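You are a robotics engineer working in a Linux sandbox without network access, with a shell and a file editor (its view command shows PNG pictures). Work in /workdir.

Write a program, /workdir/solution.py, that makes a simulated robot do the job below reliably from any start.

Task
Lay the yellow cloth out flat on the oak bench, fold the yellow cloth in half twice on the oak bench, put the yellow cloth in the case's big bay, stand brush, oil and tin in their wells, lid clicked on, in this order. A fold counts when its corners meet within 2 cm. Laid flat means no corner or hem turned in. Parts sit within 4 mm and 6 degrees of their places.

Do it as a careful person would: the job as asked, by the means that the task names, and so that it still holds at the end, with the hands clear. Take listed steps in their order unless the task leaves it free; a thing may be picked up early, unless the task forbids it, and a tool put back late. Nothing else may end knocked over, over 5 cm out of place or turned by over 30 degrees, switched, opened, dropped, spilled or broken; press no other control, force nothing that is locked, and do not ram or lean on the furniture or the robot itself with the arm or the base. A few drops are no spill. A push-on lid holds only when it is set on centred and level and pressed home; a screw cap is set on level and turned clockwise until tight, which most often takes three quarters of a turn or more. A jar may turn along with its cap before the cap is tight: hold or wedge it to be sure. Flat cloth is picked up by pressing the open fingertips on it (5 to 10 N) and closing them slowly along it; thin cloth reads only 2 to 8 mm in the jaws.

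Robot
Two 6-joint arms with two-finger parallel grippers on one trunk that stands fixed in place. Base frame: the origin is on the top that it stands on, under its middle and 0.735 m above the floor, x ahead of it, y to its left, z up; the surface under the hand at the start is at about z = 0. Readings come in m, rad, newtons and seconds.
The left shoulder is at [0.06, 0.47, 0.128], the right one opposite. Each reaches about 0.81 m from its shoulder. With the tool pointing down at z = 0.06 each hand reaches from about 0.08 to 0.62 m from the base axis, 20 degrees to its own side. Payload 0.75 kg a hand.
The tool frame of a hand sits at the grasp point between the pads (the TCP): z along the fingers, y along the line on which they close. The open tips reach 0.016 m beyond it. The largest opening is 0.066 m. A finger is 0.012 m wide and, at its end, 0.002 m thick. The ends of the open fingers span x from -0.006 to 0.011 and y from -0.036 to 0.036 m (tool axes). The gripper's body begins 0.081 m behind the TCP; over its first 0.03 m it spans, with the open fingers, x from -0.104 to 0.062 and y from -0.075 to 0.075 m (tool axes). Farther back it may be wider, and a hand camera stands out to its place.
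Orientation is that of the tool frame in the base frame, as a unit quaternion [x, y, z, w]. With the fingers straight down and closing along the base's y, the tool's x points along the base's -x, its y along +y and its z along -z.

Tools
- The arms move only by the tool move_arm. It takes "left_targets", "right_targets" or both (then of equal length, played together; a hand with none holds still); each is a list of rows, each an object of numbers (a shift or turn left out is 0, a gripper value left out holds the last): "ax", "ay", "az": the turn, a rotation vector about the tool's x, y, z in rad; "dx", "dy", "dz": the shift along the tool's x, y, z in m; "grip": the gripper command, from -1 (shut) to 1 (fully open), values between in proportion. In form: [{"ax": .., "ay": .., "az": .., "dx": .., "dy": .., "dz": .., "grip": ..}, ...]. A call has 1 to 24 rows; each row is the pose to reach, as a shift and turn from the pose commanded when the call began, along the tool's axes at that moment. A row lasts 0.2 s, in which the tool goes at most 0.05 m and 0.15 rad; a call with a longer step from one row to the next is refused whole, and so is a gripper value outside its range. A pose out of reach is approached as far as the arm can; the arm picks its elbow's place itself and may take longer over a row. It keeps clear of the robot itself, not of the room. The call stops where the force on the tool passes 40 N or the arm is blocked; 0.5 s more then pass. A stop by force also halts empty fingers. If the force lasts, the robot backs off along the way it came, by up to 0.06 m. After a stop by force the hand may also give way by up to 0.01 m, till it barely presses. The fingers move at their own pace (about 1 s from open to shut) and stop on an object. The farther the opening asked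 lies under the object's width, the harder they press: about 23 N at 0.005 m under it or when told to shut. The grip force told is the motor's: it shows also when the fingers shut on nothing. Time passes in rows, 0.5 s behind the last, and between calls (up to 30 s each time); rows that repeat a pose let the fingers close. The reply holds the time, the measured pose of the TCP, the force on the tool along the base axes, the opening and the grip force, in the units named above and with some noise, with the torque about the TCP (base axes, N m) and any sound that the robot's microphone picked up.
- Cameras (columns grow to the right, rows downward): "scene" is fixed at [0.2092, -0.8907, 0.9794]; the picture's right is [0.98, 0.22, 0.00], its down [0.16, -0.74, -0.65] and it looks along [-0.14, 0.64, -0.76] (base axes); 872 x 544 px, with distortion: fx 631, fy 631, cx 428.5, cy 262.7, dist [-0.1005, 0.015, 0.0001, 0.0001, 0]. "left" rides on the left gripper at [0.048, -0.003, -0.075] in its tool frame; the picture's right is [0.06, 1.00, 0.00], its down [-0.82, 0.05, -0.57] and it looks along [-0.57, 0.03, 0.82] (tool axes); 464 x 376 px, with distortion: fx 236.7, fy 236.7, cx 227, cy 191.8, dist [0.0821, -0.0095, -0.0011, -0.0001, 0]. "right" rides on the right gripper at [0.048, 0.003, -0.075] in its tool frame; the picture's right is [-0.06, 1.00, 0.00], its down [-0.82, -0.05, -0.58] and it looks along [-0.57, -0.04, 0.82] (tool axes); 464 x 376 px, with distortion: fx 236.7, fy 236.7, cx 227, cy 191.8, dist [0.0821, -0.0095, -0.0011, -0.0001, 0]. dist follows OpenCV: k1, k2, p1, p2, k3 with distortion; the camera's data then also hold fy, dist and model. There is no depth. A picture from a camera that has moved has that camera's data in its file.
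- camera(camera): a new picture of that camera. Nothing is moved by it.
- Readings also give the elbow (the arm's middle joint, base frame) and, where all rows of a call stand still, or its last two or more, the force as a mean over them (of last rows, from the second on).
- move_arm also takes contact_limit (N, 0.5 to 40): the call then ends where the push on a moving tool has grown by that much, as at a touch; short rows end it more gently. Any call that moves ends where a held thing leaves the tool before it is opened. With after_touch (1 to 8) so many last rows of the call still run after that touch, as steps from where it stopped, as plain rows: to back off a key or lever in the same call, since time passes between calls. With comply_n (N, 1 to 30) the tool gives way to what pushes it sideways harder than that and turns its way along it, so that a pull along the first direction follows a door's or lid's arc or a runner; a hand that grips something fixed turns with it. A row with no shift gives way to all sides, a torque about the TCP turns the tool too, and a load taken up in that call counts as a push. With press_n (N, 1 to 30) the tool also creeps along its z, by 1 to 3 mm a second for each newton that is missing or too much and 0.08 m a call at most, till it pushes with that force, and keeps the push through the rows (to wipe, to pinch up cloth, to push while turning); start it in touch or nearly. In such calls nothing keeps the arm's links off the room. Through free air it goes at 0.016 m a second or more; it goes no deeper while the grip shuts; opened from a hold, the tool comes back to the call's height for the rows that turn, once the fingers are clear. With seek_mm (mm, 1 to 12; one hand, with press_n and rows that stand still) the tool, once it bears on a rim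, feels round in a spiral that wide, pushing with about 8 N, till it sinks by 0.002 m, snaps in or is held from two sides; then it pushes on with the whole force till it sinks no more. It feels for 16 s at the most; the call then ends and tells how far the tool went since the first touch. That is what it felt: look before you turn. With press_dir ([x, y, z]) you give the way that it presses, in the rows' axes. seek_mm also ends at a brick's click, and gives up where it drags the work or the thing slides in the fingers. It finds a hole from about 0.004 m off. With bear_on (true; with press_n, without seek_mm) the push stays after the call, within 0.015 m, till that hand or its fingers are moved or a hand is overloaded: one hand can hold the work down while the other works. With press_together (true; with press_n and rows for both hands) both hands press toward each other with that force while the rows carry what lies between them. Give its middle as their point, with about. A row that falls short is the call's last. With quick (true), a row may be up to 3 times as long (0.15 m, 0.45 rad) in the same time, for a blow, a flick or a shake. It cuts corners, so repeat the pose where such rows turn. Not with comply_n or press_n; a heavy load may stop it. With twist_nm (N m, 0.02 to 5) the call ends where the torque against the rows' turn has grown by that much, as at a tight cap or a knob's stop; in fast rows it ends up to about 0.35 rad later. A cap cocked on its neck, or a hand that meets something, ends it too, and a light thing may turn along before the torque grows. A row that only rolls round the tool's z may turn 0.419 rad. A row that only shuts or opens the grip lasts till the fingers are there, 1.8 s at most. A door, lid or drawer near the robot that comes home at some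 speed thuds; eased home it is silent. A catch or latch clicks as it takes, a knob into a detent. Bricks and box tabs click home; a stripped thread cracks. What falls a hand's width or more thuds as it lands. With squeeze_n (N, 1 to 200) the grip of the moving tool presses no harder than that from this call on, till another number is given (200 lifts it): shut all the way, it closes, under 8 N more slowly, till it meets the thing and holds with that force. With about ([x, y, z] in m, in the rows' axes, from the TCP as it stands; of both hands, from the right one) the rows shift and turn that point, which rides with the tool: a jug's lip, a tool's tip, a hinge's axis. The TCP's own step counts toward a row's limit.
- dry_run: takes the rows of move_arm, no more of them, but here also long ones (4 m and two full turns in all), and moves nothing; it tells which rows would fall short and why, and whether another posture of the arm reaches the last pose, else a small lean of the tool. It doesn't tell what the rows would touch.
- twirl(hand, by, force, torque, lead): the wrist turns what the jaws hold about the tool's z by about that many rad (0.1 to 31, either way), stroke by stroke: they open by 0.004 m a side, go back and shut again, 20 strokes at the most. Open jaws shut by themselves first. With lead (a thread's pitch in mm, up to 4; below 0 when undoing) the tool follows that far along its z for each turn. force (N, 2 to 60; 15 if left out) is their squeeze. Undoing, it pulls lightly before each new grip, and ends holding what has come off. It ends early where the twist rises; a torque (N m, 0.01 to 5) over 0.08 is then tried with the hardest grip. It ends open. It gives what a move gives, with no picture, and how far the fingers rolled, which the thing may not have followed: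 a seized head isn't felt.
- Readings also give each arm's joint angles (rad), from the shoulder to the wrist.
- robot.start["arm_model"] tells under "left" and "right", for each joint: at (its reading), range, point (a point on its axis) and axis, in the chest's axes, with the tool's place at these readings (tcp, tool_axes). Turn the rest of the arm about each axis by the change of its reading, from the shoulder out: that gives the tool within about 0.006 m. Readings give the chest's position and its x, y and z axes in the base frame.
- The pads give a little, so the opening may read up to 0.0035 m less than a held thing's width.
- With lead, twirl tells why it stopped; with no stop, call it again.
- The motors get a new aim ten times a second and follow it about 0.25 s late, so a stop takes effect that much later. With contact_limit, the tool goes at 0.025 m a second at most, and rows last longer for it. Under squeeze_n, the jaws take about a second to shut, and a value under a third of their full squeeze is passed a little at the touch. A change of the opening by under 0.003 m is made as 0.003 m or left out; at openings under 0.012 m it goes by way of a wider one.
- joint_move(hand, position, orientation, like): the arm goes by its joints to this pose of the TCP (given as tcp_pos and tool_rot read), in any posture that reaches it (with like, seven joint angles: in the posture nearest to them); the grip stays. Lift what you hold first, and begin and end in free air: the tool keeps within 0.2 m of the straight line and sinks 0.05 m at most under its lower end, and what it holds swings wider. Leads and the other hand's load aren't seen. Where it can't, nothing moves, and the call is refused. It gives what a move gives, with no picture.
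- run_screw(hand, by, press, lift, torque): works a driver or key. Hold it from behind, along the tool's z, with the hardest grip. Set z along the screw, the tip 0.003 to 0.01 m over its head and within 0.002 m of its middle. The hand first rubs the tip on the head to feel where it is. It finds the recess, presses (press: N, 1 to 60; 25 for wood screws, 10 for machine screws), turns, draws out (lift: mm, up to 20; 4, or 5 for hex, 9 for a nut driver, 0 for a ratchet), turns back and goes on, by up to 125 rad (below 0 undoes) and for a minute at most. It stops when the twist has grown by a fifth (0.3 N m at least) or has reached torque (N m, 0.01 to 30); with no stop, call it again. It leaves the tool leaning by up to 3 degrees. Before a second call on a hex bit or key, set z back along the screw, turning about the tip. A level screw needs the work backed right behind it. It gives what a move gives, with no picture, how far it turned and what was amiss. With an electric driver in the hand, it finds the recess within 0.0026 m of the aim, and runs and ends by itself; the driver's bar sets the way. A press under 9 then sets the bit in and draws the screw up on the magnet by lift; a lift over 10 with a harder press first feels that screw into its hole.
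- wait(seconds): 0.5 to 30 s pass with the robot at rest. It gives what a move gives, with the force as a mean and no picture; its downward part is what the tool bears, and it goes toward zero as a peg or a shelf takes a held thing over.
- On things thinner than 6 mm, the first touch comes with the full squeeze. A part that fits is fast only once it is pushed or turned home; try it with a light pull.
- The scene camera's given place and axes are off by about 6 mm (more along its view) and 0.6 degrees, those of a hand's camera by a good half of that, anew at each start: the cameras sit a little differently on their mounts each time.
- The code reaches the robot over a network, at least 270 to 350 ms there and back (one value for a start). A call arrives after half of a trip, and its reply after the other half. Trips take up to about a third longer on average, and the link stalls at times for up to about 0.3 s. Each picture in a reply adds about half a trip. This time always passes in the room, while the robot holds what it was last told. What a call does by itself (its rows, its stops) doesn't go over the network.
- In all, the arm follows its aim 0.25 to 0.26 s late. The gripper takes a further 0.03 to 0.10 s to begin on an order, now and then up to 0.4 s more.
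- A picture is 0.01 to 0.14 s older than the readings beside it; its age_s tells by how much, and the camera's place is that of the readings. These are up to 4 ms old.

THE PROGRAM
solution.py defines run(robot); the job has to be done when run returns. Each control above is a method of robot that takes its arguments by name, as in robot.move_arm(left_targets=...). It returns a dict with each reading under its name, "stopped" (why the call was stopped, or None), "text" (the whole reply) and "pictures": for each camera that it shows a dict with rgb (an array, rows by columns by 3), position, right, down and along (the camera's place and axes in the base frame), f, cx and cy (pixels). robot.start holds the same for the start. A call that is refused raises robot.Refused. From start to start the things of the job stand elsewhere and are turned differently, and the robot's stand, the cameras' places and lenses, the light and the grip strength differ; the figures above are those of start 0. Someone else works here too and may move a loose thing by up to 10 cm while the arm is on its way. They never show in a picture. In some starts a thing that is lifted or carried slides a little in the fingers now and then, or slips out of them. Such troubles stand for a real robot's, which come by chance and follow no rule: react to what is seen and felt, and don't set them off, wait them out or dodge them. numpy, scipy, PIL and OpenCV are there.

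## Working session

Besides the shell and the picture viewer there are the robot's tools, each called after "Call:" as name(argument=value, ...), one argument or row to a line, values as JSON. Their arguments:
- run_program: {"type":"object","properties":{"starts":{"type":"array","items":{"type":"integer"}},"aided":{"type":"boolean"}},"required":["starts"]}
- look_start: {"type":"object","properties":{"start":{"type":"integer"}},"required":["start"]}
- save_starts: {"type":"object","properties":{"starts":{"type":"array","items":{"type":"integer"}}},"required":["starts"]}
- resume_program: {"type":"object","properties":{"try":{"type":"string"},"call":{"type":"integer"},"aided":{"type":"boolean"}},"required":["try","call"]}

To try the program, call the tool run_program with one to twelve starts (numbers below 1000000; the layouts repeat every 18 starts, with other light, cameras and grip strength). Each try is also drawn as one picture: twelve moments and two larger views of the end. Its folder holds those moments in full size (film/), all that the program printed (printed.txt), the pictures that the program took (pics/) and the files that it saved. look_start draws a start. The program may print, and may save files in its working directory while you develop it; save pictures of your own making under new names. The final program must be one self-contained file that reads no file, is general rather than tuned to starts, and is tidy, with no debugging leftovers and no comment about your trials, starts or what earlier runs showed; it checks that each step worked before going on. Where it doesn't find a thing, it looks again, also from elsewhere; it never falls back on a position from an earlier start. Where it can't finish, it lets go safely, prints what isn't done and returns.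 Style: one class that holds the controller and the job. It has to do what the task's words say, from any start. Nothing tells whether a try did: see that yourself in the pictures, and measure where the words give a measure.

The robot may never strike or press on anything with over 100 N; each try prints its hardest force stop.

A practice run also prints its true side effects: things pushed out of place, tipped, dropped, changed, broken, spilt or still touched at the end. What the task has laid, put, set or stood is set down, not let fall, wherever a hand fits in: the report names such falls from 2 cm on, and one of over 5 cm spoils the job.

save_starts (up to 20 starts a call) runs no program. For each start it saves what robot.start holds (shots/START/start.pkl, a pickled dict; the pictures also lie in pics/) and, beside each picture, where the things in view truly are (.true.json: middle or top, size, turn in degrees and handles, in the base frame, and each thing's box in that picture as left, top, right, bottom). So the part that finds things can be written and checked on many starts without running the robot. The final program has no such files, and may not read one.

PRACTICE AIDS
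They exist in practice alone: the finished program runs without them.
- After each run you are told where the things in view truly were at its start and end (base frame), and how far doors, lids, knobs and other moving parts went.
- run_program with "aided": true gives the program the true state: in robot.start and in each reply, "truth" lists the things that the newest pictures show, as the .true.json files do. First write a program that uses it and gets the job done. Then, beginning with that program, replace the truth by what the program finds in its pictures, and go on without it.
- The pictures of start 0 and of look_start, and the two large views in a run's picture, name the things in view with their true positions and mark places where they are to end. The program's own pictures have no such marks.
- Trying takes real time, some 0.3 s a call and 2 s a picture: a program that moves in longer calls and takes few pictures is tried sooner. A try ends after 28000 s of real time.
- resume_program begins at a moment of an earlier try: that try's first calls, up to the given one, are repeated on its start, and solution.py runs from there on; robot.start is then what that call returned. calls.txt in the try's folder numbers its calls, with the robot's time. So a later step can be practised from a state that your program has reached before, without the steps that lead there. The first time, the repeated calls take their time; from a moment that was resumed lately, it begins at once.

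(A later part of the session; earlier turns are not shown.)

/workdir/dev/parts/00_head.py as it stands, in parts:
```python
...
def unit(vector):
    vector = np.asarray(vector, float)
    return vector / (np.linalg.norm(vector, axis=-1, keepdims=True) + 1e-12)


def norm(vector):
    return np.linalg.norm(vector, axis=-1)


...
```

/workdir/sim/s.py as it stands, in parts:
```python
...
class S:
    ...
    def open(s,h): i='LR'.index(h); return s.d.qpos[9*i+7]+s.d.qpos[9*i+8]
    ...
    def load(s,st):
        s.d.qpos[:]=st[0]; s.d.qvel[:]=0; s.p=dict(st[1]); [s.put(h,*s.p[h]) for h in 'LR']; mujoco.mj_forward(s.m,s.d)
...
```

```bash
cd /workdir/dev; python3 - <<'E'
from hooks import *
import glob
seen=set(); D=[]
for f in sorted(glob.glob('/workdir/runs/0[456]*/log.pkl')):
    try: L=pickle.load(open(f,'rb'))['views']
    except Exception: continue
    for e in L:
        for t in e.get('truth') or []:
            if t['name'].endswith('cloth') and 'own_corners' in t and t['lies_open']>.94 and e['tag']=='survey_cloth':
                C,O=np.array(t['corners']),np.array(t['own_corners'])
                for c in C:
                    d=norm(O-c); k=d.argmin()
                    if .004<d[k]<.07:
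                        key=(f,tuple((c*300).round()))
                        if key not in seen:
                            seen.add(key); e1,e2=unit(O[(k+2)%4]-O[k-1]),unit(O[(k+2)%4]-O[(k+1)%4]); v=O[k]-c
                            D.append((round(d[k]*1e3,1),f[14:-8],e['n'],int(k),'tip-vertex',(np.array([v@e1,v@e2,v[2]])*1e3).round().tolist(),'z',c[2],'sides',(norm(O[[(k+1)%4,k-1]]-O[k])*1e3).round().tolist(),(norm(O[[(k+1)%4,k-1]]-c)*1e3).round().tolist()))
D.sort()
for d in D[::max(1,len(D)//40)]: print(*d)
E
```

```text
13.1 052_start5 508 3 tip-vertex [-6.0, 7.0, -10.0] z 0.011 sides [290.0, 303.0] [284.0, 309.0]
13.7 052_start6 476 1 tip-vertex [12.0, -6.0, -3.0] z 0.004 sides [293.0, 300.0] [305.0, 293.0]
14.0 052_start1 298 1 tip-vertex [12.0, 4.0, -6.0] z 0.007 sides [291.0, 280.0] [303.0, 283.0]
14.0 052_start14 444 3 tip-vertex [14.0, -2.0, 0.0] z 0.001 sides [290.0, 291.0] [304.0, 289.0]
14.0 052_start14 512 3 tip-vertex [14.0, -1.0, 0.0] z 0.001 sides [293.0, 291.0] [307.0, 291.0]
14.1 040_start2 313 3 tip-vertex [-7.0, 9.0, 9.0] z 0.001 sides [301.0, 294.0] [294.0, 303.0]
14.1 052_start11 328 1 tip-vertex [14.0, 2.0, 0.0] z 0.001 sides [293.0, 292.0] [307.0, 294.0]
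14.2 052_start1 333 1 tip-vertex [13.0, 3.0, -5.0] z 0.006 sides [293.0, 283.0] [305.0, 285.0]
14.2 052_start2 334 1 tip-vertex [-1.0, 9.0, 11.0] z 0.001 sides [294.0, 299.0] [294.0, 309.0]
14.3 052_start11 459 1 tip-vertex [13.0, 5.0, 0.0] z 0.001 sides [290.0, 280.0] [303.0, 285.0]
14.3 052_start14 378 3 tip-vertex [5.0, 13.0, 0.0] z 0.001 sides [282.0, 288.0] [287.0, 300.0]
14.3 052_start5 340 1 tip-vertex [13.0, 5.0, 0.0] z 0.001 sides [288.0, 283.0] [301.0, 288.0]
14.6 052_start11 526 1 tip-vertex [14.0, 5.0, 0.0] z 0.001 sides [287.0, 280.0] [300.0, 284.0]
14.6 052_start12 458 1 tip-vertex [-4.0, 15.0, 0.0] z 0.001 sides [294.0, 291.0] [291.0, 305.0]
14.6 052_start14 412 3 tip-vertex [1.0, 14.0, 0.0] z 0.001 sides [284.0, 288.0] [285.0, 302.0]
14.8 052_start11 489 1 tip-vertex [13.0, 7.0, 0.0] z 0.001 sides [283.0, 277.0] [296.0, 283.0]
14.9 052_start11 293 1 tip-vertex [14.0, 5.0, 0.0] z 0.001 sides [293.0, 286.0] [306.0, 290.0]
14.9 052_start11 426 1 tip-vertex [14.0, 5.0, 0.0] z 0.001 sides [285.0, 278.0] [299.0, 281.0]
15.0 052_start14 477 3 tip-vertex [15.0, -0.0, 0.0] z 0.001 sides [292.0, 288.0] [307.0, 288.0]
15.0 052_start4 264 1 tip-vertex [15.0, 0.0, 0.0] z 0.001 sides [297.0, 291.0] [312.0, 290.0]
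15.0 052_start5 237 1 tip-vertex [0.0, 15.0, 0.0] z 0.001 sides [283.0, 292.0] [282.0, 307.0]
15.0 052_start5 372 3 tip-vertex [-2.0, 11.0, -10.0] z 0.011 sides [289.0, 300.0] [288.0, 311.0]
15.1 052_start11 361 1 tip-vertex [3.0, 15.0, 0.0] z 0.001 sides [281.0, 290.0] [283.0, 304.0]
15.2 052_start11 394 1 tip-vertex [-1.0, 15.0, -2.0] z 0.003 sides [289.0, 289.0] [287.0, 304.0]
15.2 052_start12 458 3 tip-vertex [14.0, 4.0, -3.0] z 0.004 sides [269.0, 283.0] [283.0, 286.0]
15.2 052_start2 228 1 tip-vertex [15.0, 0.0, -2.0] z 0.003 sides [295.0, 292.0] [309.0, 292.0]
15.2 052_start6 169 1 tip-vertex [14.0, 3.0, -2.0] z 0.003 sides [261.0, 301.0] [275.0, 303.0]
15.2 052_start6 308 1 tip-vertex [10.0, -8.0, 9.0] z 0.003 sides [300.0, 298.0] [310.0, 290.0]
15.3 040_start21 229 3 tip-vertex [2.0, 15.0, 0.0] z 0.001 sides [288.0, 290.0] [290.0, 305.0]
15.4 052_start13 467 1 tip-vertex [12.0, -4.0, 10.0] z 0.001 sides [304.0, 299.0] [315.0, 295.0]
15.5 052_start2 334 3 tip-vertex [6.0, -3.0, 14.0] z 0.001 sides [299.0, 289.0] [305.0, 286.0]
15.6 052_start12 201 1 tip-vertex [13.0, -8.0, -3.0] z 0.004 sides [295.0, 302.0] [309.0, 294.0]
16.0 052_start1 193 1 tip-vertex [16.0, -0.0, 0.0] z 0.001 sides [287.0, 289.0] [303.0, 288.0]
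16.0 052_start11 194 1 tip-vertex [0.0, 16.0, 0.0] z 0.001 sides [284.0, 291.0] [284.0, 307.0]
16.3 040_start21 194 3 tip-vertex [3.0, 16.0, 0.0] z 0.001 sides [288.0, 289.0] [290.0, 304.0]
16.4 052_start1 435 1 tip-vertex [10.0, 10.0, -7.0] z 0.008 sides [284.0, 282.0] [293.0, 292.0]
16.9 052_start5 372 1 tip-vertex [4.0, 14.0, -9.0] z 0.01 sides [288.0, 283.0] [291.0, 297.0]
17.5 052_start6 169 3 tip-vertex [4.0, 4.0, 16.0] z 0.001 sides [292.0, 295.0] [297.0, 300.0]
18.4 052_start14 346 3 tip-vertex [14.0, 8.0, -7.0] z 0.008 sides [279.0, 283.0] [293.0, 290.0]
20.3 052_start14 277 3 tip-vertex [15.0, 12.0, -6.0] z 0.007 sides [280.0, 283.0] [295.0, 294.0]
22.4 052_start11 260 1 tip-vertex [-1.0, 20.0, -10.0] z 0.011 sides [276.0, 284.0] [274.0, 304.0]
23.0 052_start14 512 1 tip-vertex [-16.0, 18.0, -4.0] z 0.005 sides [293.0, 291.0] [277.0, 309.0]
25.6 052_start1 399 1 tip-vertex [23.0, -2.0, -11.0] z 0.012 sides [287.0, 279.0] [310.0, 276.0]
25.8 052_start11 227 1 tip-vertex [-1.0, 25.0, -6.0] z 0.008 sides [274.0, 287.0] [271.0, 312.0]
27.2 052_start5 306 1 tip-vertex [24.0, -9.0, -10.0] z 0.011 sides [282.0, 292.0] [306.0, 282.0]
27.4 052_start1 502 1 tip-vertex [-2.0, 25.0, -11.0] z 0.012 sides [281.0, 281.0] [277.0, 307.0]
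27.6 052_start5 508 1 tip-vertex [25.0, -8.0, -10.0] z 0.011 sides [281.0, 285.0] [306.0, 277.0]
27.9 052_start1 468 1 tip-vertex [-7.0, 27.0, -5.0] z 0.006 sides [289.0, 283.0] [280.0, 310.0]
28.1 052_start1 366 1 tip-vertex [27.0, 1.0, -7.0] z 0.008 sides [282.0, 279.0] [309.0, 278.0]
28.1 052_start5 173 1 tip-vertex [6.0, 26.0, -8.0] z 0.009 sides [272.0, 287.0] [277.0, 312.0]
28.1 052_start5 440 1 tip-vertex [26.0, -5.0, -10.0] z 0.011 sides [282.0, 286.0] [308.0, 280.0]
28.1 052_start5 476 1 tip-vertex [27.0, -1.0, -7.0] z 0.008 sides [277.0, 279.0] [304.0, 277.0]
28.3 052_start5 203 1 tip-vertex [26.0, -0.0, -11.0] z 0.012 sides [275.0, 283.0] [300.0, 280.0]
28.9 052_start1 535 1 tip-vertex [27.0, -9.0, -3.0] z 0.004 sides [279.0, 285.0] [307.0, 274.0]
29.0 052_start5 408 1 tip-vertex [28.0, -0.0, -7.0] z 0.008 sides [281.0, 282.0] [309.0, 281.0]
29.5 052_start1 229 1 tip-vertex [29.0, 2.0, -4.0] z 0.005 sides [280.0, 281.0] [309.0, 281.0]
29.5 052_start5 273 1 tip-vertex [29.0, -1.0, -5.0] z 0.006 sides [279.0, 284.0] [308.0, 281.0]
29.7 052_start1 265 1 tip-vertex [28.0, -6.0, -8.0] z 0.009 sides [281.0, 287.0] [309.0, 279.0]
29.7 052_start14 312 3 tip-vertex [29.0, -6.0, -4.0] z 0.005 sides [285.0, 283.0] [314.0, 277.0]
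30.3 052_start1 158 1 tip-vertex [28.0, 10.0, -6.0] z 0.007 sides [283.0, 273.0] [310.0, 282.0]
31.3 052_start11 159 1 tip-vertex [31.0, 5.0, 1.0] z 0.001 sides [269.0, 273.0] [299.0, 275.0]
32.3 040_start4 288 3 tip-vertex [1.0, 27.0, 16.0] z 0.005 sides [279.0, 285.0] [279.0, 312.0]
```

```bash
cd /workdir/dev; ls parts_052; sed -n 1,75p parts_052/45_fold.py; for k in 3 12 13; do echo == $k; awk '/STATE seen 1/{f=1} f&&/CLOTH|pinch/{print} f&&/STATE seen (2|None)/{exit}' ../runs/052_start$k/log.txt | cut -d']' -f2- | cut -c1-125; done
```

```text
00_head.py
10_motion.py
20_calib.py
30_cloth_see.py
40_cloth_do.py
45_fold.py
50_things_see.py
60_things_do.py
90_work.py
    # ------------------------------------------------------------------ folding

    def plan_first_fold(self, box):
        """How the hands take the two far corners of the flat cloth, or None."""
        ends = [box.tips[np.argmax(box.tips @ [1, side])] for side in (1, -1)]
        inward = heading(ends[0] - ends[1]) + np.pi / 2
        plans = [(0.8 * (left + right), self.plan_bites([cloth_tip(ends[0], inward + np.pi / 4 + left),
                                                         cloth_tip(ends[1], inward - np.pi / 4 - right)], (1, -1)))
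                 for left, right in product((0.0, 0.25, 0.5), repeat=2)]
        return min((plan for plan in plans if plan[1]), key=lambda plan: plan[0] + plan[1].cost, default=(0, None))[1]

    def plan_second_fold(self, box):
        """How the hands take the right end of the folded strip, at its open corners and at its fold; or None."""
        far, near = (np.argmax(box.tips @ way) for way in ([1, -1], [-1, -1]))
        inward = heading(box.corners[far] - box.corners[near]) + np.pi / 2
        plans = [(0.8 * (left + right), self.plan_bites([cloth_tip(box.tips[far], inward + 0.65 + left, layers=2),
                                                         cloth_tip(box.tips[near], inward - 0.7 + right, layers=2)], (1, -1)))
                 for left, right in product((0.0, 0.2), (0.0, 0.25))]
        return min((plan for plan in plans if plan[1]), key=lambda plan: plan[0] + plan[1].cost, default=(0, None))[1]

    def corner_ahead(self, view, side, line, z):
        """The left (`side` 1) or right (-1) corner of the cloth that lies on the bench beyond x = `line`, or None."""
        cloth = self.map_cloth([view], z)
        if cloth is None or (cloth.outline[:, 0] > line).sum() < 30:
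            return None
        reach = np.where(cloth.outline[:, 0] > line, cloth.outline @ [1.0, side], -np.inf)
        corner = cloth.outline[reach.argmax()]
        around = project(view, edge_ring(at(corner, z), 0.006, 12)[0])
        seen = in_picture(view, around).all() and sample(view.robot, around).max() < 0.5
        angle = tip_angles(cloth.outline, 14)[reach.argmax()]
        self.note("corner", view.camera, side, corner, seen, angle)
        return corner if seen and angle < 2.5 else None

    def lay_lower_half(self, fold, yaws):
        """Draw the hanging cloth backwards over the bench; returns its trailing corners if they lie well."""
        looking = {"left": -fold.looking, "right": fold.looking}
        stages = [(0.37, 0.34, 0.0), (0.32, 0.3, 0.0), (0.25, 0.27, 0.0), (0.18, 0.25, 0.3), (0.09, 0.205, 0.7),
                  (0.0, 0.15, 1.0), (0.035, 0.14, 1.0)]
        self.move_pair(*[self.pair(np.add(fold.back, [x, 0.0]), fold.span, z,
                                   {hand: yaws[hand] + share * (looking[hand] - yaws[hand]) for hand in HANDS},
                                   lean=np.array([0.2 * share, 0.0])) for x, z, share in stages], step=0.02)
        self.call("wait", seconds=0.5)
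        views = [self.look(hand) for hand in HANDS]
        self.gaps('half')
        sighted = [[self.corner_ahead(view, side, fold.back[0] + 0.1, LAYER * fold.layers) for view in views[::side]]
                   for side in (1, -1)]
        for left, right in product(*sighted):
            if left is not None and right is not None and abs(norm(left - right) - fold.width) < 0.025:
                return np.array([left, right])
        return None

    def took_all(self, bites):
        """Raise the pinched edge to see that no layer stays on the bench; if one does, put the edge back."""
        left, right = bites.left, bites.right
        middle, yaws = (left.grip + right.grip) / 2, {"left": left.yaw, "right": right.yaw}
        span, angle = norm(left.grip - right.grip), heading(left.grip - right.grip)
        inward = along(angle + np.pi / 2)
        self.move_pair(self.pair(middle + 0.025 * inward, span, 0.06, yaws, angle), step=0.015)
        self.C("raised")
        if self.holds_cloth(*HANDS) and not self.left_behind("left", left) and not self.left_behind("right", right):
            return True
        self.move_pair(*[self.pair(middle, span, z, yaws, angle) for z in (0.03, 0.012)], step=0.015)
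        self.let_go_flat(left.layers, -inward, CORNER_SPOTS)
        return False

    def fold(self, fold, bites):
        """Hang the cloth from an edge, lay its lower half down backwards and its upper half forwards onto it.

        Returns the corners beneath, which the held ones were put on, or None.
        """
        if not self.take(bites):
            return None
        if fold.layers > 1 and not self.took_all(bites):
            return None
        swing = wrap(np.pi / 2 - heading(bites.left.grip - bites.right.grip))
== 3
 pinch left [0.3462 0.002 ] yaw -2.38 tilt 0.0 True 0.0025
 pinch right [ 0.2252 -0.0217] yaw -0.59 tilt 0.0 True 0.002
 CLOTH raised [[324, 61, 83], [307, 301, 8], [328, 303, 4], [323, 59, 73]] 0.43 0.083
 CLOTH hang [[426, 36, 354], [425, 15, 47], [451, 9, 34], [431, 36, 345]] 0.07 0.357
 CLOTH half [[170, 39, 160], [323, 2, 1], [343, -7, 8], [173, 36, 153]] 0.28 0.171
 CLOTH down [[295, -11, 33], [322, 3, 1], [341, -6, 9], [302, -20, 32]] 0.26 0.039
 CLOTH released [[334, -14, 17], [322, 3, 1], [342, -6, 9], [333, -19, 14]] 0.27 0.027
 CLOTH ironed [[335, -13, 14], [322, 4, 1], [342, -6, 6], [334, -18, 11]] 0.27 0.02
 CLOTH ironed [[335, -13, 13], [322, 4, 1], [342, -6, 6], [334, -18, 11]] 0.27 0.02
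 CLOTH folded [[335, -13, 13], [322, 4, 1], [342, -6, 6], [334, -18, 11]] 0.27 0.02
 CLOTH survey [[335, -13, 13], [322, 4, 1], [342, -6, 6], [334, -18, 11]] 0.27 0.02
== 12
 pinch left [ 0.3492 -0.0248] yaw -2.37 tilt 0.0 True 0.002
 pinch right [ 0.2215 -0.0437] yaw -0.58 tilt 0.0 True 0.002
 CLOTH raised [[313, 281, 5], [319, 275, 1], [329, 38, 79], [322, 35, 73]] 0.42 0.086
 CLOTH hang [[444, 47, 41], [418, 86, 74], [426, 37, 351], [430, 33, 344]] 0.08 0.357
 CLOTH half [[333, 43, 1], [295, 84, 12], [171, 33, 178], [172, 30, 168]] 0.29 0.178
 CLOTH down [[334, 42, 1], [297, 85, 12], [262, 72, 45], [261, 70, 34]] 0.29 0.045
 CLOTH released [[342, 37, 1], [307, 85, 12], [314, 77, 2], [296, 72, 8]] 0.29 0.023
 CLOTH ironed [[342, 38, 1], [306, 85, 12], [313, 78, 2], [296, 73, 8]] 0.29 0.021
 CLOTH ironed [[342, 37, 1], [306, 85, 12], [313, 78, 2], [296, 72, 7]] 0.29 0.021
 CLOTH folded [[342, 37, 1], [306, 85, 12], [313, 78, 2], [296, 72, 7]] 0.29 0.021
 CLOTH survey [[342, 37, 1], [306, 85, 12], [313, 78, 2], [296, 72, 7]] 0.29 0.021
== 13
 pinch left [ 0.3313 -0.0196] yaw -2.39 tilt 0.0 True 0.002
 pinch right [ 0.1952 -0.0413] yaw -0.6 tilt 0.0 True 0.002
 CLOTH raised [[319, 270, 1], [296, 28, 57], [305, 35, 57], [323, 273, 6]] 0.43 0.071
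 CLOTH hang [[464, 2, 44], [450, 10, 336], [445, 17, 335], [459, 25, 52]] 0.06 0.361
 CLOTH half [[347, 34, 10], [190, 17, 143], [185, 23, 145], [322, 59, 14]] 0.29 0.158
 CLOTH down [[348, 33, 10], [294, 33, 16], [290, 39, 18], [322, 59, 14]] 0.28 0.034
 CLOTH released [[348, 34, 10], [306, 32, 2], [318, 61, 13], [322, 59, 14]] 0.28 0.03
 CLOTH ironed [[347, 33, 10], [305, 29, 2], [319, 62, 14], [323, 59, 13]] 0.28 0.029
 CLOTH ironed [[348, 33, 10], [305, 29, 2], [319, 63, 9], [328, 62, 6]] 0.28 0.029
 CLOTH folded [[348, 33, 10], [305, 29, 2], [319, 63, 9], [328, 62, 6]] 0.28 0.029
 CLOTH survey [[348, 33, 10], [305, 29, 2], [319, 63, 9], [328, 62, 6]] 0.28 0.029
```

```bash
cd /workdir; ls dev dev/parts; wc -l dev/parts/*; ls runs | tail -20
```

```text
dev:
__pycache__
build.py
cam.py
casefit.py
close.py
crops.py
ear.py
earstat.py
ed.py
exp.py
exp2.py
exp3.py
exp4.py
exp5.py
exp6.py
exp7.py
exp8.py
f2.py
fake.py
foldlog.py
hooks.py
job.py
kin.py
kinks.py
l.sh
lg.sh
lib.py
maps.py
mont.py
moved.py
parts
parts_040
parts_051
parts_052
parts_old1
pics.py
prof.py
sc.py
seg.py
show.py
summ.py
t1.py
t10.py
t11.py
t12.py
t13.py
t14.py
t15.py
t2.py
t3.py
t4.py
t5.py
t6.py
t7.py
t8.py
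t9.py
tcol.py
tcover.py
tdet.py
tdet2.py
tgeo.py
tgeo2.py
tin.py
tin2.py
tips.py
tq.py
trelay.py
zoom.py

dev/parts:
00_head.py
10_motion.py
20_calib.py
30_cloth_see.py
40_cloth_do.py
45_fold.py
50_things_see.py
60_things_do.py
90_work.py
   289 dev/parts/00_head.py
   334 dev/parts/10_motion.py
   281 dev/parts/20_calib.py
   108 dev/parts/30_cloth_see.py
   306 dev/parts/40_cloth_do.py
   155 dev/parts/45_fold.py
   146 dev/parts/50_things_see.py
   274 dev/parts/60_things_do.py
    33 dev/parts/90_work.py
  1926 total
052_start3
052_start4
052_start5
052_start6
053_start13
054_start13
055_start13
056_start13
057_start13
058_start13
059_start13
060_start13
061_start13
062_start13
063_start13
064_start13
065_start13
066_start13
067_start1
068_start1
```

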